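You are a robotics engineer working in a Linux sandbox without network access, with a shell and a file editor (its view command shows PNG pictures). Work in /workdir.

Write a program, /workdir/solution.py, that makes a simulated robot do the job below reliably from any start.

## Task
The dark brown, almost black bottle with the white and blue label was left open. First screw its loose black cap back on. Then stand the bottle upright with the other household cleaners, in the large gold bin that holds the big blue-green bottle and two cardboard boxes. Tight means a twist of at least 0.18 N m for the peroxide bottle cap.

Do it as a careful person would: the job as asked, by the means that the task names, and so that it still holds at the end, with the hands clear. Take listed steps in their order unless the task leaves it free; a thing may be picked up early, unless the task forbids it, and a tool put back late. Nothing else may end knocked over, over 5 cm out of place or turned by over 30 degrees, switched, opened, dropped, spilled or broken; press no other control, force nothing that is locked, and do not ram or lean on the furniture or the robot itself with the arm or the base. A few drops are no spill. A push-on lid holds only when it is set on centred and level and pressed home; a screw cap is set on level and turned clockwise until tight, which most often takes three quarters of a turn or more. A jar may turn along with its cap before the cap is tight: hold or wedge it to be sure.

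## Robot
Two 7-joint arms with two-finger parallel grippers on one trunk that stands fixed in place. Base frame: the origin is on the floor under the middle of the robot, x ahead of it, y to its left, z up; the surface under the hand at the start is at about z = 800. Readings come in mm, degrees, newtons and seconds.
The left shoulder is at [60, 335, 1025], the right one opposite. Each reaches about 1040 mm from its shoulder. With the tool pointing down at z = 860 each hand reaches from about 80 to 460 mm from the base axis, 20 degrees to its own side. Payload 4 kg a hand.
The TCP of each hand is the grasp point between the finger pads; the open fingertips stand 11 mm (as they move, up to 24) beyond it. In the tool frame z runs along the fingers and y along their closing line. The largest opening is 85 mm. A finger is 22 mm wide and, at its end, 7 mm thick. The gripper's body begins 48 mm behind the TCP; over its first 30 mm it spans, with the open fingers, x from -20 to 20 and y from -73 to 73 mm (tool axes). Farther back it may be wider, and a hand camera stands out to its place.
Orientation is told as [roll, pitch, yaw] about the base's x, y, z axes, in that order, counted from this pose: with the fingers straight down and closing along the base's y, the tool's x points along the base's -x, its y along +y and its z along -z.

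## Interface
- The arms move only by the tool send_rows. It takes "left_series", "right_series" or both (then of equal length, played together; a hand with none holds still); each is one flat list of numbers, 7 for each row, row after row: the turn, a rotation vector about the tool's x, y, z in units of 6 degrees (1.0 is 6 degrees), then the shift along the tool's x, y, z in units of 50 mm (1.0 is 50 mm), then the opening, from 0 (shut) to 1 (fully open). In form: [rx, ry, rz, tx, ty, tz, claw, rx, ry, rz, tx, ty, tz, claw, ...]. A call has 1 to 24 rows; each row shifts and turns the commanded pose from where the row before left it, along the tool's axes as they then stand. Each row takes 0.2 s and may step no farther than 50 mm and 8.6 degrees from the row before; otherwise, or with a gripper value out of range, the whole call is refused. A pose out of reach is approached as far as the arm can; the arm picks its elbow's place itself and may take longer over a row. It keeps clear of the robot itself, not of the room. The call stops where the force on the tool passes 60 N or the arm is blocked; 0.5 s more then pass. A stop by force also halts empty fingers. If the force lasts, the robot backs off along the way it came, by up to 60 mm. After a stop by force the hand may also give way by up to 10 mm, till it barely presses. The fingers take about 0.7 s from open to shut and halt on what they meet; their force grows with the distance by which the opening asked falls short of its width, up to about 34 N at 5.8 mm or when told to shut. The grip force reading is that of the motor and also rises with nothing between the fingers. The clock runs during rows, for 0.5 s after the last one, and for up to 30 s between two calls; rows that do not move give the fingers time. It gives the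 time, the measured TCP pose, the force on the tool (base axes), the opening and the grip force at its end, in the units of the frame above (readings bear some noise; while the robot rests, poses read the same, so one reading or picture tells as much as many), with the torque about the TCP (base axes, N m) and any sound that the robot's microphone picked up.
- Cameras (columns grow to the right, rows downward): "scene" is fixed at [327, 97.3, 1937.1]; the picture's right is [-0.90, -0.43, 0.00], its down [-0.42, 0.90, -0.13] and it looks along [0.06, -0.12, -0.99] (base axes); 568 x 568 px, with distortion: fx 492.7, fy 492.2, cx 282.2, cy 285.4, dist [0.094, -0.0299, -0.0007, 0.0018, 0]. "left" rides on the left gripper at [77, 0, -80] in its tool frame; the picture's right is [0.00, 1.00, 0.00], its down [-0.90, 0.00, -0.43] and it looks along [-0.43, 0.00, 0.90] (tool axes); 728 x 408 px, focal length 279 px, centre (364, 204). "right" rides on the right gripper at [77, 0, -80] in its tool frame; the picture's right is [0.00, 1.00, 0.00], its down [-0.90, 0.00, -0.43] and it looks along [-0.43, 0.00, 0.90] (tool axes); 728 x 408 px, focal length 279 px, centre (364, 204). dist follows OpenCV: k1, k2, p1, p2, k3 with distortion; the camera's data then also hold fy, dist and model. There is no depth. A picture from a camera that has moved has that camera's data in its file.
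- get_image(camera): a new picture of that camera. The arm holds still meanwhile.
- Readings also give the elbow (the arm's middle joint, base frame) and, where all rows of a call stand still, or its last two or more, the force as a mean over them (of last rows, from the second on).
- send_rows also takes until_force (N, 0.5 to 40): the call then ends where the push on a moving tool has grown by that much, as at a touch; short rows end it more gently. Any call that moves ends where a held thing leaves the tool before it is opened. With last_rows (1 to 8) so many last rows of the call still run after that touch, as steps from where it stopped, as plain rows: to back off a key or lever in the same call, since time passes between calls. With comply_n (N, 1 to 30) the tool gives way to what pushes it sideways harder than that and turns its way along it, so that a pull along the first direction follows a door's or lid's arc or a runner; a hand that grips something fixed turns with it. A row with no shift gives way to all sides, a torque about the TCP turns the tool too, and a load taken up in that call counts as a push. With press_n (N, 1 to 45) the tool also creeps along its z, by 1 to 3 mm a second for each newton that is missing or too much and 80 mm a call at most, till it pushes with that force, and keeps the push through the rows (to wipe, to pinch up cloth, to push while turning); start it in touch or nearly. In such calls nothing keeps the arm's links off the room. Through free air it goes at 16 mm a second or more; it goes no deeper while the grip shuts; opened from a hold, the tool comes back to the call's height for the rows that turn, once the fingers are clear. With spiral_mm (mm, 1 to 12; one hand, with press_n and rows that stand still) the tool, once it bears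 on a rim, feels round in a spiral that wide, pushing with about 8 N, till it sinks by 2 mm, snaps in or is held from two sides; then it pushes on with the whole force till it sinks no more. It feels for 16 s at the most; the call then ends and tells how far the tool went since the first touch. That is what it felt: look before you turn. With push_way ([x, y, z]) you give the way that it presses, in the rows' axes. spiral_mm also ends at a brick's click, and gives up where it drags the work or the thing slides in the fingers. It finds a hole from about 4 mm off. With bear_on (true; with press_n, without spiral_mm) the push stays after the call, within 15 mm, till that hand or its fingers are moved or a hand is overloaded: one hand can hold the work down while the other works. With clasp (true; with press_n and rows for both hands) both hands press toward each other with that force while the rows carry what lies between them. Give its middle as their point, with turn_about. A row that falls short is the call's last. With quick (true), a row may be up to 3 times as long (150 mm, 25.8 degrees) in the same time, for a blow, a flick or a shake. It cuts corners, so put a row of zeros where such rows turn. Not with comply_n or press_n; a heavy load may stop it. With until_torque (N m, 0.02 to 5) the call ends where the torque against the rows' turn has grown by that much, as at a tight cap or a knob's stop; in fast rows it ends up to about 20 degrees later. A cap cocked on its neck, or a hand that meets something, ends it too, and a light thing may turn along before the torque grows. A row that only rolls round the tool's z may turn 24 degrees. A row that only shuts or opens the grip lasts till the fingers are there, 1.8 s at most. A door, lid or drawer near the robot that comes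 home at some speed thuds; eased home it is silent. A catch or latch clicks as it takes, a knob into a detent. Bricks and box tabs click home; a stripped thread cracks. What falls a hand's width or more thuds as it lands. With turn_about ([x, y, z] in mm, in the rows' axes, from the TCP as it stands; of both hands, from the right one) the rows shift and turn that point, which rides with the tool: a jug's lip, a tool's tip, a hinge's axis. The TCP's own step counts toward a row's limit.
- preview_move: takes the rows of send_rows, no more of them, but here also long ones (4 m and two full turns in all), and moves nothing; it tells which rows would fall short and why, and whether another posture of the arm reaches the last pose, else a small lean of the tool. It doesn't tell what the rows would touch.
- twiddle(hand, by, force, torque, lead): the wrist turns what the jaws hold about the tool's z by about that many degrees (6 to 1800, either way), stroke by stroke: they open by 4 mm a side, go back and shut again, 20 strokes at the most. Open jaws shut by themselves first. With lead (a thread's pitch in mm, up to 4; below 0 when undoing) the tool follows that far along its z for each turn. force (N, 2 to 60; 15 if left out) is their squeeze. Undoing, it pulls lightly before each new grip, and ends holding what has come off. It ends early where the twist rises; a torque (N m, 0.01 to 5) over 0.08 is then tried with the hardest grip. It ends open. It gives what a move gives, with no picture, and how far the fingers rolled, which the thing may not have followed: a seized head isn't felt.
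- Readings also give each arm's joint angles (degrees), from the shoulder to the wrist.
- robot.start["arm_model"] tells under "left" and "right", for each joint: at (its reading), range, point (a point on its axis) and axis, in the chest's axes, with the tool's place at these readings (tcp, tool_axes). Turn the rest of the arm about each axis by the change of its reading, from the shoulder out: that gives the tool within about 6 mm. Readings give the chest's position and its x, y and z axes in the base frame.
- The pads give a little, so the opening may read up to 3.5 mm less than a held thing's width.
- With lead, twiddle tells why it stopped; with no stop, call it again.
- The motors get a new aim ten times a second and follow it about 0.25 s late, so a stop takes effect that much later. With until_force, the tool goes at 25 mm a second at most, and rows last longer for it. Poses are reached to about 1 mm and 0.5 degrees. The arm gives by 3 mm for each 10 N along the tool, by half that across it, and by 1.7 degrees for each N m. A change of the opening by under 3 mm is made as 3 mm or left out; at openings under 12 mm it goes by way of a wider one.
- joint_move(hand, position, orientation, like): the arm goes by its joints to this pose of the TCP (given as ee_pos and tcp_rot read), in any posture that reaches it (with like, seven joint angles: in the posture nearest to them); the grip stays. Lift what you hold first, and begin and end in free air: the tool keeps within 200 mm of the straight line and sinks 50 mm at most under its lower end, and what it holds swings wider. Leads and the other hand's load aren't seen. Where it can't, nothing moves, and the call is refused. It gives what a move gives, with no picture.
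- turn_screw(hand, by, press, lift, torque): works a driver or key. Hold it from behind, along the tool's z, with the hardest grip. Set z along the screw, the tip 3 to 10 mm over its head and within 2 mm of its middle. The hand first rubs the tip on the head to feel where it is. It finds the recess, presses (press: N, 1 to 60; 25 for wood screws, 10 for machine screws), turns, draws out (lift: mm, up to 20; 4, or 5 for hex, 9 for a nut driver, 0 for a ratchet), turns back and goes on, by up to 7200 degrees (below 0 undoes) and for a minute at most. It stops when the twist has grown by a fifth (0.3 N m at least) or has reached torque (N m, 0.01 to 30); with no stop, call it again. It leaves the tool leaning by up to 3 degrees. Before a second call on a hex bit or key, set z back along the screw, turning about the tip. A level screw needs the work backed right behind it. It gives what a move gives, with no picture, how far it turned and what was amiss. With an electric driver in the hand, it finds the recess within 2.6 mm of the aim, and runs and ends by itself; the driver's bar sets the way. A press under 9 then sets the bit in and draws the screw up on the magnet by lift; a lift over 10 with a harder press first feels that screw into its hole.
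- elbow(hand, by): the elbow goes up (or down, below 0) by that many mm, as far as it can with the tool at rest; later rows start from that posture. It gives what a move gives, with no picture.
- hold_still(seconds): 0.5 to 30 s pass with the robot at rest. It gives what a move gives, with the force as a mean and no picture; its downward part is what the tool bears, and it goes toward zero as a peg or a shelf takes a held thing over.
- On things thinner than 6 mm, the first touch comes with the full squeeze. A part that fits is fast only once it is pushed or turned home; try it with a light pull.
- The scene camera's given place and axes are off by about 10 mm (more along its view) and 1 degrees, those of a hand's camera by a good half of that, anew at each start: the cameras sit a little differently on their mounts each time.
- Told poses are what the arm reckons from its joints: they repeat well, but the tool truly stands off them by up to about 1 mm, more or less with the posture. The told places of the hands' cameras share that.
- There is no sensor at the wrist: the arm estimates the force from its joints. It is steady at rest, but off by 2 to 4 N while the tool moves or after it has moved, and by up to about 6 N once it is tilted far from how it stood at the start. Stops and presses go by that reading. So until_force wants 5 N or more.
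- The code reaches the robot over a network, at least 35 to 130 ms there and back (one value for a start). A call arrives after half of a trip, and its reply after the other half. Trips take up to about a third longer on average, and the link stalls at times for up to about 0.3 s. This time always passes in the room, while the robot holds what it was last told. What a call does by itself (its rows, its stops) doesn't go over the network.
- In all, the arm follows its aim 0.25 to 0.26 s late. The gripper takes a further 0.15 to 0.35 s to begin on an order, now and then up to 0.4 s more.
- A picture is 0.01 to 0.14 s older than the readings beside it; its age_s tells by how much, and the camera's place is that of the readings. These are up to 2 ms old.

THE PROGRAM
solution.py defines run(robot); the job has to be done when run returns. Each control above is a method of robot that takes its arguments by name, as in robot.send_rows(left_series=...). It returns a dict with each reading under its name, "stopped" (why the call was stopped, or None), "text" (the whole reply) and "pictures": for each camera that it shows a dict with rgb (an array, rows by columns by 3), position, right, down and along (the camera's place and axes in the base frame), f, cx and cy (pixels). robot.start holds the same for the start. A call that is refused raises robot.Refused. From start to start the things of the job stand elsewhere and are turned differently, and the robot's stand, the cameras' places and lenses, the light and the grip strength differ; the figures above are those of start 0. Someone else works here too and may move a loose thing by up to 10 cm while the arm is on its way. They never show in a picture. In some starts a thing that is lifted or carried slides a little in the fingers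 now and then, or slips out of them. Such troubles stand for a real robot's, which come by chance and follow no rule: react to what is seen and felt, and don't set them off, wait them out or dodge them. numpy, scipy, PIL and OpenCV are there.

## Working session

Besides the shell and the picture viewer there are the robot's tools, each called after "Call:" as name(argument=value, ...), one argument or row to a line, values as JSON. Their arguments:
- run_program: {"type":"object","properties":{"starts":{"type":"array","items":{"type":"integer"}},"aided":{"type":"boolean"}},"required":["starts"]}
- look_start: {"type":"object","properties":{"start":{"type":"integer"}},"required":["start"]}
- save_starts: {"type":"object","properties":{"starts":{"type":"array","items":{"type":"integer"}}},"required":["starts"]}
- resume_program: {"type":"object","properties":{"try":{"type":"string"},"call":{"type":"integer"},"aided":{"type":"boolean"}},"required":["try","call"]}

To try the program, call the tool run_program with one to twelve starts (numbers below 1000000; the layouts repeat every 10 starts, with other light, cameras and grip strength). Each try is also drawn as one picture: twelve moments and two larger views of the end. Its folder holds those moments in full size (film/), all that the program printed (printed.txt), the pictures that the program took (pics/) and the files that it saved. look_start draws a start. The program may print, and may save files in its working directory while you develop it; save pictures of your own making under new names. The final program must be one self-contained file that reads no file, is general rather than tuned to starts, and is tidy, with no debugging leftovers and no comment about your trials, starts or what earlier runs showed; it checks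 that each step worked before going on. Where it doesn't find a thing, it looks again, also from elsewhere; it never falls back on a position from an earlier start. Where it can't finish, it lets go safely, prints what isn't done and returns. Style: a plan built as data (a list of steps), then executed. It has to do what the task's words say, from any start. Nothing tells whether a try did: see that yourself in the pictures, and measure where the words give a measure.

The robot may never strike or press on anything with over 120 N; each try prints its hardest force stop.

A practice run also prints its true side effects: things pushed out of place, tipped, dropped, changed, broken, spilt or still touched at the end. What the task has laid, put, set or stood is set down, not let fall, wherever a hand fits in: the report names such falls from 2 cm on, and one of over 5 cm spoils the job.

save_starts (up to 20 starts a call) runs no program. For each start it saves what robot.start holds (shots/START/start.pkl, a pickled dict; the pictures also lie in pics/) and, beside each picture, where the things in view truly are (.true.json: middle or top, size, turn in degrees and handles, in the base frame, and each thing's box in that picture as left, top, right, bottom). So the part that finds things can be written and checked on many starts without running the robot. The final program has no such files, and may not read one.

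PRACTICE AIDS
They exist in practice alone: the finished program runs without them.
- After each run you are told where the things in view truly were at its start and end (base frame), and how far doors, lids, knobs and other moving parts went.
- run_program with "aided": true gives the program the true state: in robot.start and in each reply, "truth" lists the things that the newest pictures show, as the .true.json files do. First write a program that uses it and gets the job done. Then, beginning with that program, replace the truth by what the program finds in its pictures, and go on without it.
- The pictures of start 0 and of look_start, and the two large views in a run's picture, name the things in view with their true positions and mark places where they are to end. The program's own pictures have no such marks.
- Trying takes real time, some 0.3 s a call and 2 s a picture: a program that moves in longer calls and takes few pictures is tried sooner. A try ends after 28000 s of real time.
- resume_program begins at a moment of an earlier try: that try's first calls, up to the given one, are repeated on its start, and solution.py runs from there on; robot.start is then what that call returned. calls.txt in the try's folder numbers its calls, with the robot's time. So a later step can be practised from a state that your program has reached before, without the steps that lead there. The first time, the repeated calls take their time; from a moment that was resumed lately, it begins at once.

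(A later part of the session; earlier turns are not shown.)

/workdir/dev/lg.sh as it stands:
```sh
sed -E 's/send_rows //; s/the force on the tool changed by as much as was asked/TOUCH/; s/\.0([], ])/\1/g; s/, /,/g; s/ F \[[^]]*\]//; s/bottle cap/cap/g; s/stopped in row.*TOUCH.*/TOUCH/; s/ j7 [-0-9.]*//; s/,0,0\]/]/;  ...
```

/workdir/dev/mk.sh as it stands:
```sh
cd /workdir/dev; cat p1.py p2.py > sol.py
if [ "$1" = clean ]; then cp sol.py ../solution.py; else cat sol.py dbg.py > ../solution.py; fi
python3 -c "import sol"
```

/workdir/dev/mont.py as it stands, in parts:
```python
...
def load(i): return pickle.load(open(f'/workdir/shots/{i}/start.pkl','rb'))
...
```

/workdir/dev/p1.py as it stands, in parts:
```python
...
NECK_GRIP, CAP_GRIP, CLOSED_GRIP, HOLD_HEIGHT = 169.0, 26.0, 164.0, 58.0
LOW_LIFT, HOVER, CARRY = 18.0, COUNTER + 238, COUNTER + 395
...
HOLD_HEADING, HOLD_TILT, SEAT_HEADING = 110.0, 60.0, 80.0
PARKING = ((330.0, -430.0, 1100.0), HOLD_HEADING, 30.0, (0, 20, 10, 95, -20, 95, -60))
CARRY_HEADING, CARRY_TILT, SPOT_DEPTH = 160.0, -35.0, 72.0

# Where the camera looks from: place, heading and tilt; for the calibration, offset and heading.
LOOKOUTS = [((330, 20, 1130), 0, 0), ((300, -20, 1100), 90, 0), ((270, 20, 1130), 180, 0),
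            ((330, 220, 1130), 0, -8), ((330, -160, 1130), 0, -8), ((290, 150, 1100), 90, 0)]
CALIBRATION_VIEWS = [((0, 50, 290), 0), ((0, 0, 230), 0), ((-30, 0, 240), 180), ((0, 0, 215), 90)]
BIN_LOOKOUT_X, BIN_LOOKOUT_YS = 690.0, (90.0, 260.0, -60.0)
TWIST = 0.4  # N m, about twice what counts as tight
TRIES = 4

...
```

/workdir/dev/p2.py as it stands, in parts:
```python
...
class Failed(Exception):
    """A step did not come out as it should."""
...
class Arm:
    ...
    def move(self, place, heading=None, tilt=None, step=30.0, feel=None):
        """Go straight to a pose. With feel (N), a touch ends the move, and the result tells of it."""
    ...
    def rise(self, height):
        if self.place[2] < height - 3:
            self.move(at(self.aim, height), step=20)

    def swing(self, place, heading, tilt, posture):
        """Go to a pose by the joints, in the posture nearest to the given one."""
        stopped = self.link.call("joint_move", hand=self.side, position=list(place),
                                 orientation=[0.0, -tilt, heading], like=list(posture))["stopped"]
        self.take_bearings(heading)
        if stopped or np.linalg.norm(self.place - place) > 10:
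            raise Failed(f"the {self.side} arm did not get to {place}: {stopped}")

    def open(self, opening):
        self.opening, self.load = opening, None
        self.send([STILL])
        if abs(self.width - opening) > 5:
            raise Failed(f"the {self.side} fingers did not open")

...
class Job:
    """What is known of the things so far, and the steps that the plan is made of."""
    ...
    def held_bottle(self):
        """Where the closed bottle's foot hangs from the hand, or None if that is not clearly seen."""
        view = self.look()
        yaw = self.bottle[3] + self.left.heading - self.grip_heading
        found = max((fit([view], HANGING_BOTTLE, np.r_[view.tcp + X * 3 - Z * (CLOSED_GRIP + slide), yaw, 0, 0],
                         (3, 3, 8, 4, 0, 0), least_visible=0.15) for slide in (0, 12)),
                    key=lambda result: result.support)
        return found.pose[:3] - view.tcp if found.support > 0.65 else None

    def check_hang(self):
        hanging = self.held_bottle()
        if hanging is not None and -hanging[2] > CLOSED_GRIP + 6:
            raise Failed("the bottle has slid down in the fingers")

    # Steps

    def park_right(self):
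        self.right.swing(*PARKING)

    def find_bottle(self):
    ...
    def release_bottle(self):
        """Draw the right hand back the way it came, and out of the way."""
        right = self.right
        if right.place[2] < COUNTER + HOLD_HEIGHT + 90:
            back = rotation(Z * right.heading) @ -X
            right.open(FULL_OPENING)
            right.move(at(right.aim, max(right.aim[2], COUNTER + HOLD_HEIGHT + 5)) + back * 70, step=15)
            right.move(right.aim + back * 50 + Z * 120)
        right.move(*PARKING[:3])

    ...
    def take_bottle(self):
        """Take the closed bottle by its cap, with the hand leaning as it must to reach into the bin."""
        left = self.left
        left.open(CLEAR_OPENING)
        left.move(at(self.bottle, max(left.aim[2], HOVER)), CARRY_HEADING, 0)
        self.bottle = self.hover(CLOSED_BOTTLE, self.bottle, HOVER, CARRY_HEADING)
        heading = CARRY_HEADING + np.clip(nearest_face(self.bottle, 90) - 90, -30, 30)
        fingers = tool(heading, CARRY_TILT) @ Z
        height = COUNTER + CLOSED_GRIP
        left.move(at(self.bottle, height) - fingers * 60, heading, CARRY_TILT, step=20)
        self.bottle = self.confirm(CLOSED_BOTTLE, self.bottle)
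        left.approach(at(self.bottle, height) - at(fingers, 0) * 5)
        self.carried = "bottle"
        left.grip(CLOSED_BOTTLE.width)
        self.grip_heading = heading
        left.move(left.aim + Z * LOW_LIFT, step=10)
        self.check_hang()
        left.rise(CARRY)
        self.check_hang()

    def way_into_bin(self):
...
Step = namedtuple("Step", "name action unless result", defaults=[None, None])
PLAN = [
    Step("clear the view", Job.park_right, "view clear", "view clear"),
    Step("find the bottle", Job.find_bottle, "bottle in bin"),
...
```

```bash
cd /workdir; cut -c1-260 runs/011_start3/log.txt | head -20; cat runs/011_start3/calls.txt | head; python3 -c "
import pickle
for s in range(10):
    d=pickle.load(open(f'shots/{s}/start.pkl','rb'))
    print(s,d['left_ee_pos'],d['left_tcp_rot'],d['left_joint angles'],d['left_elbow'],d['right_ee_pos'],d['right_joint angles'])
print(d['arm_model']['left'])
"
```

```text
1 park_right joint_move right {'position': [330.0, -430.0, 1100.0], 'orientation': [0.0, -30.0, 110.0]} [329.5, -429.8, 1100.4] [-0.1, -30.0, 110.1] w 85.3 F [0.2, 0.8, -1.8] j7 -29.9 
2 find_bottle send_rows left  [334.7, 28.6, 1133.0] [-0.5, -0.1, 0.2] w 85.3 F [0.1, 0.5, 0.1] j7 105.1 
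>>> Could not find the bottle: the left hand fell short of [ 330.   20. 1130.].
3 free_hands send_rows left  [334.2, 29.6, 1133.2] [-0.6, -0.1, 0.2] w 52.4 F [-0.3, 0.4, 0.2] j7 105.2 
4 free_hands send_rows right  [330.0, -430.0, 1099.7] [-0.1, -30.0, 110.1] w 85.3 F [0.5, 1.4, -1.3] j7 -29.8 
5 find_bottle send_rows left  [334.9, 28.8, 1133.2] [-0.6, -0.1, 0.2] w 52.4 F [0.0, 0.4, 0.0] j7 105.2 
>>> Could not find the bottle: the left hand fell short of [ 330.   20. 1130.].
6 free_hands send_rows left  [334.9, 28.8, 1133.2] [-0.6, -0.1, 0.2] w 52.4 F [0.0, 0.4, -0.2] j7 105.2 
7 free_hands send_rows right  [330.0, -430.1, 1099.7] [-0.1, -30.0, 110.1] w 85.3 F [0.5, 1.4, -1.2] j7 -29.8 
8 find_bottle send_rows left  [334.0, 28.0, 1134.1] [-0.9, -0.3, 0.5] w 52.4 F [0.9, 0.0, -0.8] j7 104.8 
>>> Could not find the bottle: the left hand fell short of [ 330.   20. 1130.].
9 free_hands send_rows left  [334.1, 27.9, 1133.6] [-0.9, -0.2, 0.5] w 52.4 F [1.1, 0.1, -0.6] j7 104.8 
10 free_hands send_rows right  [330.0, -430.1, 1099.7] [-0.1, -30.0, 110.1] w 85.3 F [0.8, 1.0, -0.9] j7 -29.8 
11 find_bottle send_rows left  [334.8, 27.1, 1133.7] [-0.9, -0.2, 0.5] w 52.4 F [0.7, 0.7, -0.3] j7 104.2 
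>>> Could not find the bottle: the left hand fell short of [ 330.   20. 1130.].
12 free_hands send_rows left  [334.8, 27.1, 1133.6] [-0.9, -0.2, 0.5] w 52.4 F [0.7, 0.7, -0.3] j7 104.2 
13 free_hands send_rows right  [330.0, -430.1, 1099.7] [-0.1, -30.0, 110.1] w 85.3 F [0.7, 1.0, -0.9] j7 -29.8 
>>> Not done: the cap is not screwed tight; the bottle is not standing in the bin.
1 9.4 s joint_move
2 11.7 s send_rows
3 13.1 s send_rows
4 13.9 s send_rows
5 14.8 s send_rows
6 15.6 s send_rows
7 16.4 s send_rows
8 17.4 s send_rows
9 18.2 s send_rows
10 19.0 s send_rows
0 [421.8, 182.8, 1153.4] [-0.1, 0.0, 0.0] [3.6, 12.1, -24.1, 74.3, 4.8, 94.7, 153.2] [146.0, 331.1, 1437.1] [337.2, -166.5, 1190.0] [29.4, 1.7, -0.9, 78.4, 0.0, 99.9, 149.7]
1 [413.1, 202.4, 1153.8] [0.0, 0.0, 0.0] [-17.1, 13.1, -48.5, 76.3, 9.8, 94.8, 150.2] [144.1, 364.0, 1436.0] [437.3, -141.4, 1124.8] [4.3, 17.5, -32.0, 73.9, 9.2, 91.1, 145.0]
2 [425.7, 174.2, 1151.5] [0.0, 0.0, 0.0] [4.1, 13.2, -25.3, 73.4, 5.6, 94.6, 151.6] [152.9, 329.0, 1435.0] [429.4, -162.7, 1121.6] [-0.5, 15.4, -33.9, 77.4, 8.4, 89.7, 147.6]
3 [391.4, 242.5, 1186.7] [0.0, -0.2, 0.1] [132.5, -30.1, 73.7, 77.7, 30.7, 108.7, 129.5] [206.0, 475.1, 1391.9] [447.4, -106.3, 1071.2] [11.5, 21.2, -27.5, 78.2, 9.7, 82.9, 141.4]
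4 [409.7, 208.7, 1121.2] [0.0, 0.0, 0.0] [-11.5, 10.4, -37.4, 83.4, 6.3, 88.3, 154.3] [129.2, 351.0, 1439.0] [412.3, -204.1, 1134.9] [-22.7, 14.3, -55.7, 80.0, 11.8, 91.6, 148.2]
5 [404.9, 218.2, 1127.1] [0.0, 0.0, 0.0] [-18.9, 10.2, -44.7, 83.5, 7.1, 89.2, 154.6] [124.1, 358.9, 1439.9] [348.8, -141.3, 1166.0] [32.4, 4.4, -0.6, 79.9, 0.0, 95.7, 146.9]
6 [397.1, 231.6, 1159.0] [0.0, 0.0, 0.0] [-40.2, 17.9, -78.6, 78.8, 17.6, 97.2, 144.5] [147.0, 418.0, 1427.2] [348.7, -140.9, 1166.4] [32.5, 4.4, -0.6, 79.8, 0.0, 95.7, 147.0]
7 [399.9, 226.9, 1175.2] [0.0, 0.0, 0.0] [-24.8, 10.6, -52.1, 75.3, 8.4, 98.1, 154.4] [121.9, 366.8, 1438.9] [433.2, -155.0, 1148.0] [-0.4, 16.9, -37.0, 71.2, 10.1, 95.0, 145.5]
8 [455.5, 63.9, 1138.1] [0.1, 0.0, 0.0] [27.0, 23.7, -12.0, 60.1, 4.9, 96.7, 142.5] [211.9, 259.0, 1410.9] [376.2, -264.7, 1183.7] [122.7, -27.3, 71.3, 81.1, 26.9, 106.5, 134.5]
9 [340.8, 158.9, 1187.1] [0.0, 0.0, -0.1] [28.5, 2.6, -2.8, 78.0, 0.1, 99.4, 148.8] [79.0, 326.0, 1445.2] [425.3, -174.2, 1146.2] [-2.0, 14.3, -34.1, 74.2, 8.0, 94.0, 149.2]
{'at': [28.49, 2.61, -2.79, 77.99, 0.1, 99.41, 148.82], 'range': [[-175.0, 175.0], [-126.0, 126.0], [-175.0, 175.0], [2.0, 145.0], [-175.0, 175.0], [-117.0, 117.0], [-175.0, 175.0]], 'point': [[60.0, 330.0, -128.4], [62.6, 334.7, 0.0], [74.0, 335.7, 210.2], [79.2, 325.7, 420.3], [251.6, 213.6, 454.4], [340.9, 159.2, 471.7], [340.7, 159.0, 304.2]], 'axis': [[0.0, 0.0, -1.0], [0.477, 0.8789, 0.0], [0.0401, -0.0218, 0.999], [0.5192, 0.8547, -0.0022], [0.8434, -0.5119, 0.1633], [0.5189, 0.8548, -0.0005], [-0.0004, -0.0003, -1.0]], 'slides': [False, False, False, False, False, False, False], 'tcp': [340.7, 159.0, 162.2], 'tool_axes': [[-1.0, 0.0014, 0.0004], [0.0014, 1.0, -0.0003], [-0.0004, -0.0003, -1.0]]}
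```

```bash
cd /workdir; sh dev/lg.sh 011_start4 | grep -nE "take_bottle|free_hands|>>>|bring_bottle|fit bottle" | cut -c1-200 | tail -110
```

```text
49:46 bring_bottle left f10 [302.7,18.3,968.9] [0,0,89.8] w 52.8 
50:47 bring_bottle left  [302.6,18,969.1] [-0.1,0,89.9] w 24.4 
51:48 bring_bottle left  [302.1,17.8,987] [0,0,89.9] w 24.4 
52:49 bring_bottle left  [259.7,109.9,986.9] [0.3,0.2,63] w 24.4 
53:50 bring_bottle left f6 [259.3,110,969.1] [-0.2,0.1,63.1] w 24.4 TOUCH
54:51 bring_bottle left  [259.3,109.9,969.2] [-0.2,0.1,63.1] w 52 
55:52 bring_bottle left  [260.2,110.7,1038.1] [-0.3,0.1,63.2] w 52 
56:54 bring_bottle SHOT 12 [('bottle',[260,110,880],-160,0),('cap',[330,-70,808],-90,0)]
57:     fit bottle [260.1,110.2,800,20.2] 0.78 
76:     fit bottle [260.1,110.1,800,20.4] 0.8 
80:     fit bottle [260.1,110.1,800,20.4] 0.81 
84:     fit bottle [260,110.1,800,20.5] 0.81 
93:     fit bottle [259.3,110.5,800,20] 0.58 
129:119 take_bottle left  [732.7,99.1,1164.7] [0.2,32.2,160.2] w 52.4 
130:120 take_bottle left  [258.8,112.2,1164.6] [-0.3,0.4,160] w 52.4 
131:121 take_bottle left  [259,110.9,1037.7] [0,-0.3,159.9] w 52.4 
132:123 take_bottle SHOT 25 [('bottle',[260,110,880],-159,0),('cap',[260,110,955],-99,0)]
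133:     fit bottle [260.4,110.1,800,20.2] 0.91 
134:124 take_bottle left  [225.9,110.3,1014.1] [-0.1,35.1,-179.9] w 52.4 
135:126 take_bottle SHOT 26 [('bottle',[260,110,880],-159,0),('cap',[260,110,955],-99,0)]
136:     fit bottle [260,110.2,800,20.7] 1 
137:127 take_bottle left f10 [256.9,111.1,963.5] [0.2,34.8,-179.8] w 52.4 
138:128 take_bottle left  [256.9,110.8,963.6] [0.3,34.8,-179.8] w 31.2 
139:129 take_bottle left  [256.8,110.5,981.8] [0,34.8,179.9] w 31.2 
140:131 take_bottle SHOT 27 [('bottle',[260,111,898],-160,0),('cap',[260,111,973],-99,0)]
141:     fit bottle [260.1,110.9,818.1,20.4] 1 
142:     fit bottle [260.1,110.9,818,20.4] 1 
143:132 take_bottle left  [257.1,109.6,1194.9] [-0.1,34.7,179.9] w 31.2 
144:134 take_bottle SHOT 28 [('bottle',[260,110,1111],-160,0),('cap',[260,110,1186],-99,0)]
145:     fit bottle [261.2,109.4,1024.5,20.2] 0.7 
146:     fit bottle [261.2,109.4,1024.4,20.2] 0.7 
147:>>> Could not take the closed bottle: the bottle has slid down in the fingers.
148:135 free_hands left  [260.6,110.2,1195] [0,34.7,180] w 31.2 
149:136 free_hands left  [260.3,110.9,1003.7] [0,34.8,180] w 31.2 
150:137 free_hands left f6 [260.8,110.8,963.5] [-0.1,34.9,179.9] w 31.2 TOUCH
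151:138 free_hands left  [260.9,110.9,963.5] [-0.1,34.8,179.9] w 52.4 
152:139 free_hands left  [260.9,110.9,963.4] [-0.1,34.8,179.9] w 52.4 
153:140 free_hands left  [260.6,110.4,1038.4] [0,34.8,179.9] w 52.4 
154:141 free_hands right  [330.4,-429.6,1099.9] [0.3,-29.9,109.9] w 85.2 
159:146 take_bottle left  [330.3,19.7,1129.9] [-0.1,-0.3,0.4] w 52.4 
160:147 take_bottle left  [264.3,110.8,1130.5] [0,-0.3,159.8] w 52.4 
161:148 take_bottle left  [265.1,111,1038.3] [-0.2,-0.1,159.7] w 52.4 
162:150 take_bottle SHOT 30 [('bottle',[264,111,880],-160,0),('cap',[264,111,955],-99,0)]
163:     fit bottle [264.6,111.3,800,19.9] 0.94 
164:151 take_bottle left  [230.5,112.3,1013.5] [0.2,35.3,179.9] w 52.4 
165:153 take_bottle SHOT 31 [('bottle',[264,111,880],-160,0),('cap',[264,111,955],-99,0)]
166:     fit bottle [264.6,111.5,800,20.5] 1 
167:154 take_bottle left f10 [261.5,111.6,964.2] [-0.1,34.6,179.7] w 52.4 
168:155 take_bottle left  [261.5,111.4,964.4] [-0.1,34.7,179.7] w 31.2 
169:156 take_bottle left  [261,111.9,982.5] [0,34.6,179.8] w 31.2 
170:158 take_bottle SHOT 32 [('bottle',[264,111,898],-160,0),('cap',[264,111,973],-99,0)]
171:     fit bottle [264.1,111.6,818,20.5] 1 
172:     fit bottle [264.1,111.6,818,20.5] 1 
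173:159 take_bottle left  [261.2,111.4,1047] [0,34.6,179.8] w 0 stopped in row 4 (left hand): the held thing left the tool; the commanded pose is now the measured one
174:>>> Could not take the closed bottle: the thing slipped out of the left fingers.
175:160 free_hands left  [261.3,111.4,1047] [-0.1,34.6,179.7] w 52 
176:161 free_hands right  [330.4,-429.6,1099.9] [0.3,-29.9,109.9] w 85.2 
181:166 take_bottle left  [329.9,20,1130] [0.1,0,0.2] w 51.6 
182:167 take_bottle left  [266.4,105.8,1130.1] [0.1,0.2,160] w 52 
183:168 take_bottle left  [266.6,106.1,1038.2] [0,0.1,159.9] w 51.6 
184:170 take_bottle SHOT 34 [('bottle',[267,106,880],-161,0),('cap',[267,106,955],-100,0)]
185:     fit bottle [266.5,106,800,18.9] 0.96 
186:171 take_bottle left  [232.3,107.3,1013.2] [0.1,35,178.8] w 52 
187:173 take_bottle SHOT 35 [('bottle',[267,106,880],-161,0),('cap',[267,106,955],-100,0)]
188:     fit bottle [266.8,105.9,800,19.5] 1 
189:174 take_bottle left f10 [262.9,106.2,964] [0,34.9,178.8] w 51.6 
190:175 take_bottle left  [262.7,106.1,964.1] [0,34.9,178.8] w 31.2 
191:176 take_bottle left  [262.6,105.7,982.4] [0,34.8,178.8] w 31.2 
192:178 take_bottle SHOT 36 [('bottle',[267,105,898],-161,0),('cap',[267,105,973],-100,0)]
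193:     fit bottle [267,105.5,818.1,19.4] 0.99 
194:     fit bottle [267,105.5,818.1,19.4] 0.99 
195:179 take_bottle left  [263.2,106.4,1194.8] [-0.1,34.8,178.8] w 31.2 
196:181 take_bottle SHOT 37 [('bottle',[268,106,1111],-161,0),('cap',[268,106,1186],-100,0)]
197:     fit bottle [268.9,105.4,1023.1,19.1] 0.73 
198:     fit bottle [268.9,105.4,1023,19.1] 0.73 
199:>>> Could not take the closed bottle: the bottle has slid down in the fingers.
200:182 free_hands left  [266.9,105.7,1195.6] [0,34.8,178.8] w 31.2 
201:183 free_hands left  [267.1,105.1,1003.9] [-0.1,34.9,178.7] w 31.2 
202:184 free_hands left f6 [267.7,104.8,964.2] [0,34.8,178.7] w 31.2 TOUCH
203:185 free_hands left  [267.7,104.8,964.2] [0,34.8,178.8] w 52.4 
204:186 free_hands left  [267.7,104.8,964.2] [0,34.8,178.8] w 52.4 
205:187 free_hands left  [267.4,105.6,1038] [0,34.7,178.8] w 52.4 
206:188 free_hands right  [330.2,-430.3,1100.1] [0.3,-29.9,109.9] w 85.2 
211:193 take_bottle left  [329.8,20.5,1130.1] [0.1,-0.1,0] w 52.4 
212:194 take_bottle left  [271.1,104.6,1130] [0.4,0.2,160.3] w 52.4 
213:195 take_bottle left  [271.4,105,1037.2] [0.2,0,160.1] w 52.4 
214:197 take_bottle SHOT 39 [('bottle',[272,105,880],-161,0),('cap',[272,105,955],-100,0)]
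215:     fit bottle [271.6,104.9,800,18.9] 0.96 
216:198 take_bottle left  [237.1,106.4,1013.9] [0.1,35.1,178.7] w 52.4 
217:200 take_bottle SHOT 40 [('bottle',[272,105,880],-161,0),('cap',[272,105,955],-100,0)]
218:     fit bottle [272,105.1,800,19.5] 1 
219:201 take_bottle left f10 [269.3,105.6,963.3] [0,35,178.7] w 52.4 
220:202 take_bottle left  [269.2,105.6,964.1] [0,35,178.6] w 31.2 
221:203 take_bottle left  [269.1,104.6,982.4] [0,35,178.7] w 31.2 
222:205 take_bottle SHOT 41 [('bottle',[271,104,898],-161,0),('cap',[271,105,973],-100,0)]
223:     fit bottle [271.9,104.3,818.2,19.3] 1 
224:     fit bottle [271.9,104.3,818.2,19.4] 1 
225:206 take_bottle left  [269.5,104.4,1194.9] [0,34.9,178.7] w 31.2 
226:208 take_bottle SHOT 42 [('bottle',[272,104,1110],-161,0),('cap',[272,104,1186],-100,0)]
227:     fit bottle [273.4,103.4,1023.9,19.3] 0.72 
228:     fit bottle [273.4,103.4,1023.8,19.2] 0.72 
229:>>> Could not take the closed bottle: the bottle has slid down in the fingers.
230:209 free_hands left  [272.2,104.9,1194.1] [0,35,178.6] w 31.2 
231:210 free_hands left  [272.3,105.2,1003.9] [-0.1,35,178.6] w 31.2 
232:211 free_hands left f6 [271.9,105.3,964] [-0.1,34.9,178.6] w 31.2 TOUCH
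233:212 free_hands left  [271.9,105.4,964] [-0.1,34.9,178.6] w 52.4 
234:213 free_hands left  [271.9,105.3,964] [-0.1,34.9,178.6] w 52.4 
235:214 free_hands left  [272.3,105,1038.2] [0,34.9,178.7] w 52.4 
236:215 free_hands right  [330,-430.4,1100.1] [0.3,-29.9,109.9] w 85.2 
237:>>> Not done: the bottle is not standing in the bin.
```

```bash
cd /workdir/dev; cat sheet.py ov.py tv1.py tv6.py; python3 sheet.py ../runs/011_start4 a.png 27,28,36,37 2; sh lg.sh 011_start5 | grep -nE "take_bottle SHOT|stand_bottle|>>>|fit bottle" | cut -c1-160 | tail -42
```

```text
import sys, pickle, numpy as np, cv2
from PIL import Image
def sheet(ims,cols,out,scale=1):
    h=max(i.shape[0] for i in ims); w=max(i.shape[1] for i in ims)
    rows=-(-len(ims)//cols); S=np.zeros((rows*h,cols*w,3),np.uint8)
    for k,i in enumerate(ims): S[k//cols*h:k//cols*h+i.shape[0],k%cols*w:k%cols*w+i.shape[1]]=i
    if scale!=1: S=cv2.resize(S,None,fx=scale,fy=scale,interpolation=cv2.INTER_CUBIC if scale>1 else cv2.INTER_AREA)
    Image.fromarray(S).save(out)
if __name__=='__main__':
    sh=pickle.load(open(sys.argv[1]+'/shots.pkl','rb'))
    idx=[int(a) for a in sys.argv[3].split(',')]
    sheet([sh[i]['pic']['rgb'] for i in idx],int(sys.argv[4]) if len(sys.argv)>4 else 2,sys.argv[2],float(sys.argv[5]) if len(sys.argv)>5 else 1)
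from tv1 import *
from sheet import sheet
def overlay(v,shape,pose,mount=None,size=90,k=4):
    mount=v.mount if mount is None else mount
    pts,n,_=outline(v,shape,pose,mount); px=v.project(placed(pts,pose),mount); e,c=edges(v,px,n,1.5,shape.dark)
    ctr=v.project(placed(np.vstack(shape.parts+shape.holes),pose),mount); ctr=(ctr.min(0)+ctr.max(0))/2; o=np.round(ctr-size/2)
    im=cv2.warpAffine(v.rgb,np.array([[k,0,-o[0]*k],[0,k,-o[1]*k]],float),(size*k,size*k),flags=cv2.INTER_CUBIC)
    for p,q,ok,nn in zip(px,e,c,n):
        good=ok and abs((p-q)@nn)<1
        cv2.circle(im,tuple(np.round((p-o)*k).astype(int)),1,(0,255,0) if good else (255,0,0) if ok else (0,100,255),-1)
    return im
if __name__=='__main__':
  ims=[]
  for run in M:
    sh=pickle.load(open(f'../runs/{run}/shots.pkl','rb'))
    for i in (11,12,16):
        v=mk(sh[i],np.array(M[run])); r=fit([v],CAP,np.r_[v.tcp-[0,0,24],0,0,0],(5,5,5,0,0,0)); ims.append(overlay(v,CAP,r.pose,size=112)); print(run,i,(r.pose[:3]-v.tcp)@v.axes,r.pose[:3],r.support)
  sheet(ims,3,'a.png')
import pickle,sys,time,numpy as np
from p1 import *
np.set_printoptions(precision=2,suppress=True,linewidth=200)
def mk(s,mount): return View({**s,'pictures':{'left':s['pic']}},mount)
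def T(s,n):
    for x in s['truth'] or []:
        if x['name']==n: return x
M={'007_start1':[2.28,-4.5,-4.73,.29,-.17,1.42],'007_start2':[-4.55,-1.03,3.93,-.94,.21,-.39],'007_start8':[-6.72,.75,10.33,-.24,.54,-.32]}
if __name__=='__main__':
  for run in M:
    sh=pickle.load(open(f'../runs/{run}/shots.pkl','rb')); print(run)
    for i,s in enumerate(sh[:20]):
        if s['cam']!='left': continue
        v=mk(s,np.array(M[run])); out=f"{i} {s['tag']:11}"
        if i<4:
            r=search(mk(s,np.zeros(6)),OPEN_BOTTLE,ABOUT_STANDING); out+=f" raw {r.pose[:4]} {r.support:.2f}"
            r=search(v,CAP,STANDING); out+=f" cap {r.pose[:2]} {r.support:.2f}"
        t=T(s,'peroxide bottle'); c=T(s,'peroxide bottle cap')
        if s['tag'] in('cap lifted','before hold','held','above') and c:
            r=fit([v],CAP,np.r_[v.tcp-[0,0,24],0,0,0],(5,5,5,0,0,0)); out+=f" inhand {r.pose[:3]+[0,0,8.5]} {r.support:.2f} {c['centre']}"
            v.in_the_way.append(placed(LID,r.pose))
        if s['tag'] in('near','free','before hold','held') and t:
            r=fit([v],OPEN_BOTTLE,np.r_[t['centre'][0]+3,t['centre'][1]-2,800,t['yaw']+4,0,0]); out+=f" bottle {r.pose[[0,1,3]]} {r.support:.2f} {t['centre'][:2]} {t['yaw']}"
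        if len(out)>16: print(out)
from ov import *
B=CLOSED_BOTTLE._replace(parts=[BODY])
for run in sys.argv[1:]:
    sh=pickle.load(open(f'../runs/{run}/shots.pkl','rb')); m=np.array(M[run]) if run in M else sh[-1]['mount']
    for i,s in enumerate(sh):
        if s['tag'] in('take_bottle','carry_bottle','gripped','lift','carry') and s['left_gripper_width']<40:
            v=mk(s,m); t=T(s,'peroxide bottle'); c=np.array(t['centre'])-[0,0,80]; o=[]
            f=at(v.axes@Z,0)
            fs=[fit([v],B,np.r_[v.tcp+f*5-Z*dz,t['yaw']+2,0,0],(3,3,8,3,0,0)) for dz in (164,174)]
            print(run,i,(c-v.tcp).round(1),*[f"{(r.pose[:3]-c).round(1)} {r.support:.2f}" for r in fs])
119:111 take_bottle SHOT 23 [('bottle',[261,110,898],-160,0),('cap',[261,111,973],-100,0)]
120:     fit bottle [260.7,110.7,817.3,20.1] 1 
121:     fit bottle [260.7,110.7,817.3,20.1] 1 
123:114 take_bottle SHOT 24 [('bottle',[260,111,1111],-160,0),('cap',[260,111,1187],-100,0)]
124:     fit bottle [260.6,111,1031.2,19.9] 0.65 
125:     fit bottle [263.5,109.8,1016,19.7] 0.66 
126:>>> Could not take the closed bottle: the bottle has slid down in the fingers.
141:130 take_bottle SHOT 26 [('bottle',[264,111,880],-160,0),('cap',[264,111,955],-100,0)]
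142:     fit bottle [263.7,110.6,800,20] 0.91 
144:133 take_bottle SHOT 27 [('bottle',[264,111,880],-160,0),('cap',[264,111,955],-100,0)]
145:     fit bottle [263.6,111,800,20.2] 1 
149:138 take_bottle SHOT 28 [('bottle',[264,111,898],-160,0),('cap',[264,111,973],-100,0)]
150:     fit bottle [264.4,111.3,817.3,20.1] 1 
151:     fit bottle [264.4,111.3,817.3,20.1] 1 
153:141 take_bottle SHOT 29 [('bottle',[263,111,1112],-160,0),('cap',[263,111,1187],-100,0)]
154:     fit bottle [262.6,111.3,1031.2,19.9] 0.65 
155:     fit bottle [265,110.2,1017.7,19.7] 0.66 
156:>>> Could not take the closed bottle: the bottle has slid down in the fingers.
171:157 take_bottle SHOT 31 [('bottle',[267,110,880],-160,0),('cap',[267,110,955],-100,0)]
172:     fit bottle [267.8,110.3,800,19.9] 0.87 
174:160 take_bottle SHOT 32 [('bottle',[267,110,880],-160,0),('cap',[267,110,955],-100,0)]
175:     fit bottle [267.5,110.5,800,20.2] 1 
179:165 take_bottle SHOT 33 [('bottle',[268,110,898],-160,0),('cap',[268,110,974],-100,0)]
180:     fit bottle [267.7,110.7,817.3,20.1] 1 
181:     fit bottle [267.7,110.7,817.3,20.1] 1 
183:168 take_bottle SHOT 34 [('bottle',[268,111,1110],-160,0),('cap',[268,111,1185],-99,0)]
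184:     fit bottle [268.2,111.1,1029.5,20.2] 0.66 
185:     fit bottle [268.2,111.1,1029.5,20.2] 0.66 
190:174 stand_bottle SHOT 35 [('bottle',[795,70,922],-180,0),('cap',[795,70,998],-120,0)]
191:     fit bottle [795.1,70.6,841.7,0.3] 1 
192:     fit bottle [795.1,70.6,841.7,0.4] 1 
193:175 stand_bottle left  [789.3,73.2,1007] [-0.1,35.2,159.7] w 31.3 
194:176 stand_bottle left f6 [789.6,73.1,967.4] [-0.1,35.2,159.7] w 31.3 TOUCH
195:177 stand_bottle left  [789.1,73.5,967.4] [-0.1,35.2,159.7] w 52.6 
196:178 stand_bottle left  [766.2,81.1,1019.7] [-0.1,35.2,159.7] w 52.6 
200:     fit bottle [793,72.3,803,0.3] 1 
201:     fit bottle [793,72.3,803,0.3] 1 
202:     fit bottle [793.5,72,803,80.7] 0.31 
203:     fit bottle [793.3,72.6,803,99.7] 0.3 
204:     fit bottle [793.3,72.6,803,99.7] 0.31 
205:     fit bottle [793,72.3,803,180.2] 1 
209:>>> Done: the closed bottle stands in the bin.
```

View /workdir/dev/a.png

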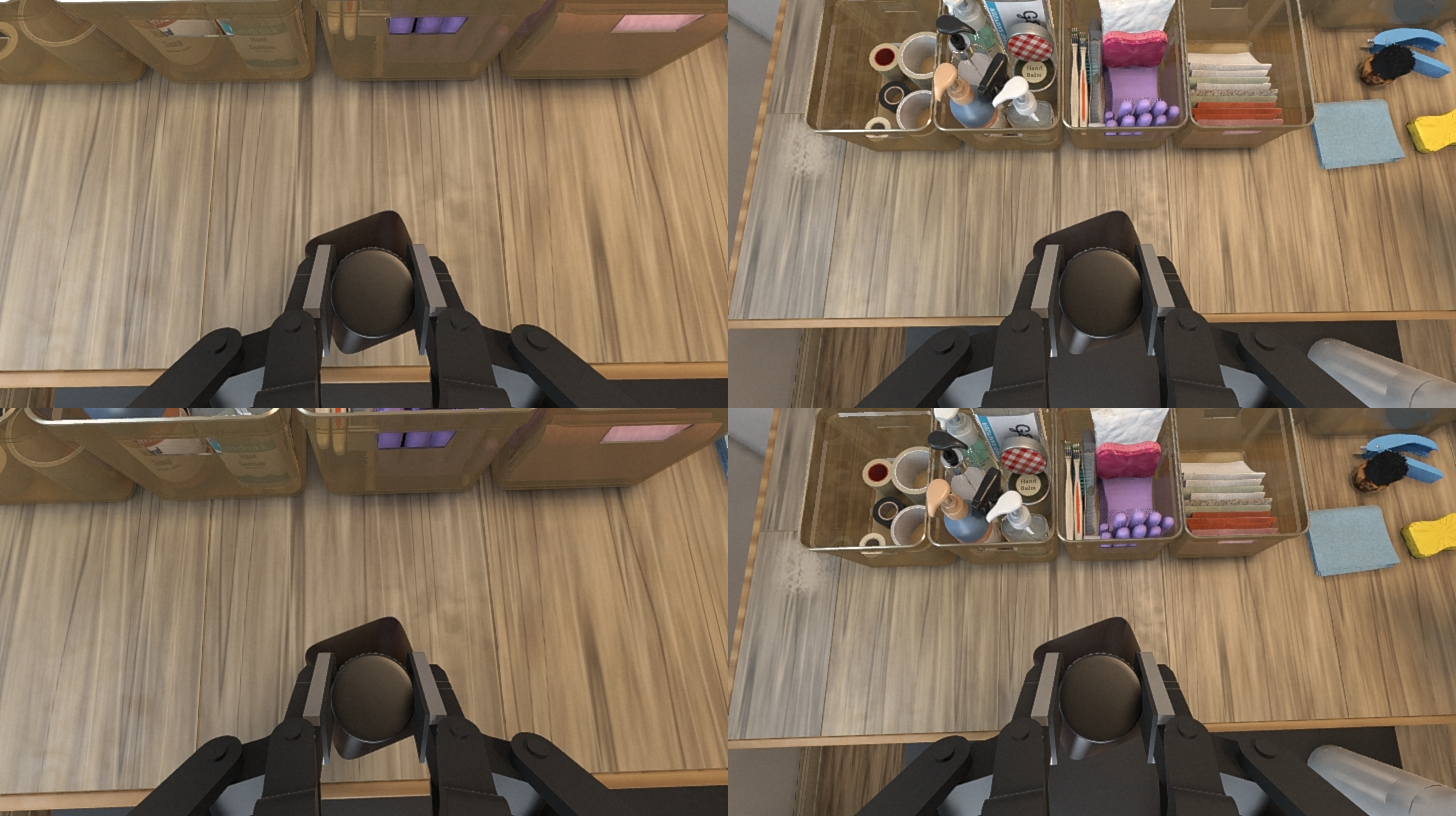

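```bash
cd /workdir/dev; python3 -c "
import pickle
for r in ('011_start0','011_start4','011_start5','011_start6','011_start7'):
    sh=pickle.load(open(f'../runs/{r}/shots.pkl','rb'))
    print(r)
    for i in (0,1,3,4): print('  ',sh[i]['tag'],sh[i]['left_ee_pos'],sh[i]['left_joint angles'])
sh=pickle.load(open(f'../runs/011_start0/shots.pkl','rb'))
for s in sh: print('  ',s['tag'],s['left_ee_pos'],s['left_tcp_rot'],s['left_joint angles'])
print(sh[16]['right_joint angles'])
"; cat kin.py
```

```text
011_start0
   find_bottle [330.2, 19.9, 1129.4] [25.9, 15.9, -32.1, 75.0, 8.3, 91.4, 123.2]
   calibrate [300.1, 99.2, 1090.2] [15.7, 4.4, -30.2, 94.4, 2.2, 81.8, 133.9]
   calibrate [270.4, 49.1, 1039.0] [41.0, 7.4, -13.4, 100.2, 1.7, 72.5, -54.9]
   calibrate [300.0, 48.5, 1014.3] [30.4, 12.1, -23.1, 100.1, 5.1, 69.0, 35.0]
011_start4
   find_bottle [329.8, 20.3, 1130.5] [18.3, 18.0, -44.4, 74.6, 12.5, 92.2, 119.2]
   calibrate [296.4, 67.7, 1089.7] [9.6, 9.2, -44.8, 91.3, 6.5, 82.3, 125.0]
   calibrate [266.1, 18.2, 1039.4] [42.7, 10.7, -16.4, 96.4, 3.1, 73.3, -59.7]
   calibrate [296.7, 17.2, 1014.3] [30.1, 15.7, -29.0, 96.4, 8.0, 69.8, 28.9]
011_start5
   find_bottle [329.4, 20.1, 1130.3] [15.0, 19.3, -50.1, 74.6, 14.7, 92.6, 117.2]
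   calibrate [378.4, 139.1, 1090.2] [-7.5, 12.8, -48.1, 88.3, 9.6, 83.1, 139.0]
   calibrate [349.0, 88.7, 1039.4] [26.0, 11.0, -16.4, 96.0, 3.1, 73.3, -42.9]
   calibrate [378.6, 88.9, 1014.5] [14.6, 17.0, -29.5, 94.8, 8.9, 70.7, 43.9]
011_start6
   find_bottle [329.8, 19.8, 1130.4] [7.6, 24.8, -67.1, 74.2, 22.8, 95.2, 109.6]
   calibrate [288.7, 92.8, 1090.3] [-18.4, 12.8, -77.4, 94.3, 12.5, 83.0, 119.8]
   calibrate [258.2, 43.7, 1039.1] [26.3, 8.4, -33.0, 100.3, 4.7, 72.3, -60.5]
   calibrate [288.5, 43.0, 1015.0] [13.5, 15.5, -47.6, 100.0, 12.0, 69.9, 25.9]
011_start7
   find_bottle [330.0, 19.8, 1129.5] [12.8, 20.7, -54.7, 74.5, 16.8, 93.1, 115.3]
   calibrate [358.8, 181.6, 1090.1] [-20.9, 6.9, -52.6, 93.9, 5.5, 82.0, 147.7]
   calibrate [328.6, 131.9, 1038.9] [11.0, 5.8, -27.6, 102.5, 2.8, 72.0, -39.3]
   calibrate [358.7, 132.2, 1015.3] [0.8, 12.6, -39.5, 101.4, 8.5, 69.2, 47.2]
   find_bottle [330.2, 19.9, 1129.4] [0.0, 0.1, 0.0] [25.9, 15.9, -32.1, 75.0, 8.3, 91.4, 123.2]
   calibrate [300.1, 99.2, 1090.2] [0.0, 0.1, 0.0] [15.7, 4.4, -30.2, 94.4, 2.2, 81.8, 133.9]
   calibrate [299.9, 48.6, 1030.9] [0.0, 0.0, 0.0] [22.5, 12.3, -32.8, 97.8, 6.9, 72.0, 123.2]
   calibrate [270.4, 49.1, 1039.0] [0.2, 0.0, -180.0] [41.0, 7.4, -13.4, 100.2, 1.7, 72.5, -54.9]
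   calibrate [300.0, 48.5, 1014.3] [0.1, -0.2, 90.1] [30.4, 12.1, -23.1, 100.1, 5.1, 69.0, 35.0]
   find_cap [329.5, 19.8, 1129.1] [0.0, 0.1, 0.2] [24.2, 16.4, -34.8, 75.0, 9.2, 91.6, 122.2]
   bring_bottle [300.3, 55.1, 1038.0] [-0.2, 0.3, 89.5] [30.1, 9.8, -21.9, 98.0, 3.8, 72.5, 37.7]
   bring_bottle [301.0, 54.9, 998.1] [0.0, -0.2, 90.1] [30.7, 12.3, -21.8, 102.9, 5.1, 65.9, 35.8]
   bring_bottle [259.6, 110.1, 1037.9] [0.0, -0.1, 111.7] [28.6, 0.4, -18.9, 107.8, 0.2, 71.9, 20.8]
   take_cap [330.5, -120.3, 1038.1] [0.1, 0.3, 90.0] [45.7, 32.6, -24.6, 66.3, 12.8, 83.5, 21.8]
   take_cap [330.7, -119.7, 870.5] [0.1, 0.2, 90.0] [45.8, 40.9, -22.1, 84.3, 16.7, 58.0, 18.0]
   take_cap [330.6, -119.8, 844.4] [0.2, 0.1, 90.0] [46.2, 42.9, -21.4, 85.9, 17.5, 54.5, 17.4]
   hold_bottle [260.8, 108.7, 1038.0] [-0.1, -0.4, 79.9] [22.6, 0.9, -25.5, 107.4, 0.8, 72.0, 51.8]
   hold_bottle [260.7, 108.2, 1037.9] [-0.1, -0.4, 79.9] [22.6, 0.9, -25.5, 107.3, 0.8, 72.0, 51.7]
   hold_bottle [260.7, 108.2, 1037.9] [-0.1, -0.4, 79.9] [22.6, 0.9, -25.5, 107.3, 0.8, 72.0, 51.7]
   seat_cap [260.6, 108.2, 1037.7] [0.1, -0.1, 159.5] [23.3, 0.8, -24.4, 107.5, 0.2, 71.8, -27.2]
   seat_cap [260.7, 108.2, 1037.5] [-0.2, 0.0, 80.0] [22.5, 0.7, -25.3, 107.6, 0.5, 71.6, 52.1]
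   screw_cap [260.4, 108.8, 1013.5] [0.0, 0.1, 80.1] [24.3, 2.0, -23.8, 111.1, 0.7, 67.0, 51.6]
   screw_cap [260.2, 109.2, 1013.5] [-0.3, -0.2, 150.0] [26.3, 2.1, -22.1, 111.0, 1.1, 67.3, -18.8]
   find_spot [689.7, 90.1, 1194.3] [0.1, 34.9, 159.8] [15.4, 26.7, -10.6, 55.2, 7.2, 63.6, -4.4]
   find_spot [735.0, 45.4, 1165.1] [0.0, 32.0, 160.2] [20.7, 39.2, -8.8, 37.3, 9.3, 72.0, -6.5]
   take_bottle [260.3, 109.4, 1037.2] [0.1, 0.0, 159.7] [29.7, 0.5, -17.7, 107.9, 0.1, 71.7, -27.2]
   take_bottle [226.0, 108.3, 1013.4] [-0.1, 34.9, 179.4] [9.2, -15.8, -65.9, 128.1, 24.8, 51.5, -89.3]
   take_bottle [256.8, 108.8, 982.8] [-0.2, 34.9, 179.7] [-8.2, -9.2, -81.5, 131.8, 35.6, 45.0, -98.3]
   find_bottle [330.4, 19.9, 1130.5] [0.0, 0.0, 0.0] [69.3, 13.7, 27.8, 76.4, -6.3, 91.4, 137.7]
   take_bottle [258.0, 105.4, 1038.4] [0.1, 0.0, 160.1] [78.2, -0.9, 29.7, 108.8, 0.3, 71.9, -28.6]
   take_bottle [224.2, 107.0, 1013.6] [0.1, 35.1, 178.1] [67.6, -5.8, -23.0, 129.4, 38.3, 61.0, -109.2]
   take_bottle [255.8, 106.7, 981.8] [0.0, 35.0, 178.1] [63.7, -1.7, -20.4, 133.5, 44.9, 52.5, -111.9]
   take_bottle [257.1, 106.1, 1195.2] [0.0, 35.0, 178.1] [60.9, -13.5, -16.5, 100.1, 30.1, 84.0, -76.3]
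   stand_bottle [789.0, 21.5, 1007.2] [-0.3, 35.1, 159.9] [26.9, 46.3, 7.4, 53.9, -4.4, 45.1, -1.3]
   check_bottle [743.9, 20.4, 1093.3] [-0.1, 35.1, 160.0] [29.1, 38.0, 7.9, 53.9, -2.7, 53.3, -3.5]
[14.0, 47.5, -20.9, 126.6, -93.1, 44.2, -7.8]
import numpy as np, pickle, cv2
S=pickle.load(open('/workdir/shots/0/start.pkl','rb'))
CH=np.array([0,0,1025.])
R0=np.diag([-1.,1,-1])
def rot(ax,deg): 
    ax=np.asarray(ax,float); return cv2.Rodrigues(ax/np.linalg.norm(ax)*np.radians(deg))[0]
M={h:{k:np.array(v,float) for k,v in S['arm_model'][h].items()} for h in ('left','right')}
def fk(hand,q):
    m=M[hand]
    R=np.eye(3); t=np.zeros(3); pts=[]; ax=[]
    for i in range(7):
        p=m['point'][i]; pts.append(R@p+t+CH); ax.append(R@m['axis'][i])
        Ri=rot(m['axis'][i],q[i]-m['at'][i])
        t=t+R@(p-Ri@p); R=R@Ri
    return R@m['tcp']+t+CH, R@m['tool_axes'].T, np.array(pts), np.array(ax)
def tool(az,tilt,flip=False):
    R=rot([0,0,1],az)@rot([0,1,0],-tilt)@R0
    return R@rot([0,0,1],180) if flip else R
def ik(hand,p,R,q0,n=40):
    q=np.array(q0,float)
    for _ in range(n):
        P,Q,pts,ax=fk(hand,q)
        e=np.r_[p-P,cv2.Rodrigues(R@Q.T)[0].ravel()*300]
        if np.linalg.norm(e)<0.3: break
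        J=np.vstack([np.cross(ax,P-pts).T,ax.T*300])
        d=J.T@np.linalg.solve(J@J.T+400*np.eye(6),e)
        q+=np.degrees(d)*min(1,0.5/np.abs(d).max())
    return (q+180)%360-180,np.linalg.norm(e)
def margin(hand,q):
    lo,hi=M[hand]['range'].T
    return np.minimum(q-lo,hi-q).min()
def sols(hand,p,R,n=60,seed=0):
    rng=np.random.default_rng(seed); lo,hi=M[hand]['range'].T; out=[]
    for _ in range(n):
        q,e=ik(hand,np.array(p,float),R,rng.uniform(lo,hi)*0.8)
        if e<1 and margin(hand,q)>0: out.append((margin(hand,q),q,fk(hand,q)[2]))
    return out
if __name__=='__main__':
    np.set_printoptions(precision=0,suppress=True,linewidth=200)
    for b in [(290,120),(290,40),(290,-40)]:
      for az in (60,90,105,120,135):
        for tilt,flip in ((60,False),(80,True)):
            o=[s for s in sols('right',[*b,850],tool(az,tilt,flip),120) if s[2][3][2]>1150 and s[1][1]>0]
            o.sort(key=lambda s:-s[0])
            if o: print(b,az,tilt,flip,len(o),round(o[0][0]),o[0][1],'elbow',o[0][2][3],'wrist',o[0][2][5])
            else: print(b,az,tilt,flip,'none')
```

```bash
cd /workdir/dev; python3 - <<'E'
import re
p=open('p1.py').read()
p=p.replace('''PARKING = ((330.0, -430.0, 1100.0), HOLD_HEADING, 30.0, (0, 20, 10, 95, -20, 95, -60))
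CARRY_HEADING, CARRY_TILT, SPOT_DEPTH = 160.0, -35.0, 72.0
''','''CARRY_HEADING, CARRY_TILT, SPOT_DEPTH = 160.0, -35.0, 72.0

# Where the arms wait: place, heading, tilt, and a posture that leaves every joint room to move.
RIGHT_READY = ((330.0, -430.0, 1100.0), HOLD_HEADING, 30.0, (0, 20, 10, 95, -20, 95, -60))
LEFT_READY = ((330.0, 120.0, 1150.0), 0.0, 0.0, (20, 6, -20, 80, 2, 92, 140))
''').replace("TRIES = 4","TRIES = 6")
open('p1.py','w').write(p)
p=open('p2.py').read()
p=p.replace('''    def park_right(self):
        self.right.swing(*PARKING)
''','''    def get_ready(self):
        self.right.swing(*RIGHT_READY)
        self.left.rise(LEFT_READY[0][2])
        self.left.swing(*LEFT_READY)
''').replace("PARKING[:3]","RIGHT_READY[:3]")
p=p.replace('''Step("clear the view", Job.park_right, "view clear", "view clear")''','''Step("get the arms ready", Job.get_ready, "bottle in bin")''')
p=p.replace('''        self.check_hang()
        left.rise(CARRY)
        self.check_hang()
''','''        hanging = self.held_bottle()
        if hanging is not None and -hanging[2] > CLOSED_GRIP + 6:
            raise Failed("the bottle has slid down in the fingers")
        left.rise(CARRY)
''').replace('''    def check_hang(self):
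        hanging = self.held_bottle()
        if hanging is not None and -hanging[2] > CLOSED_GRIP + 6:
            raise Failed("the bottle has slid down in the fingers")

''','').replace("if found.support > 0.65 else None","if found.support > 0.8 else None")
open('p2.py','w').write(p)
E
sh mk.sh
```

```text
(no output)
```

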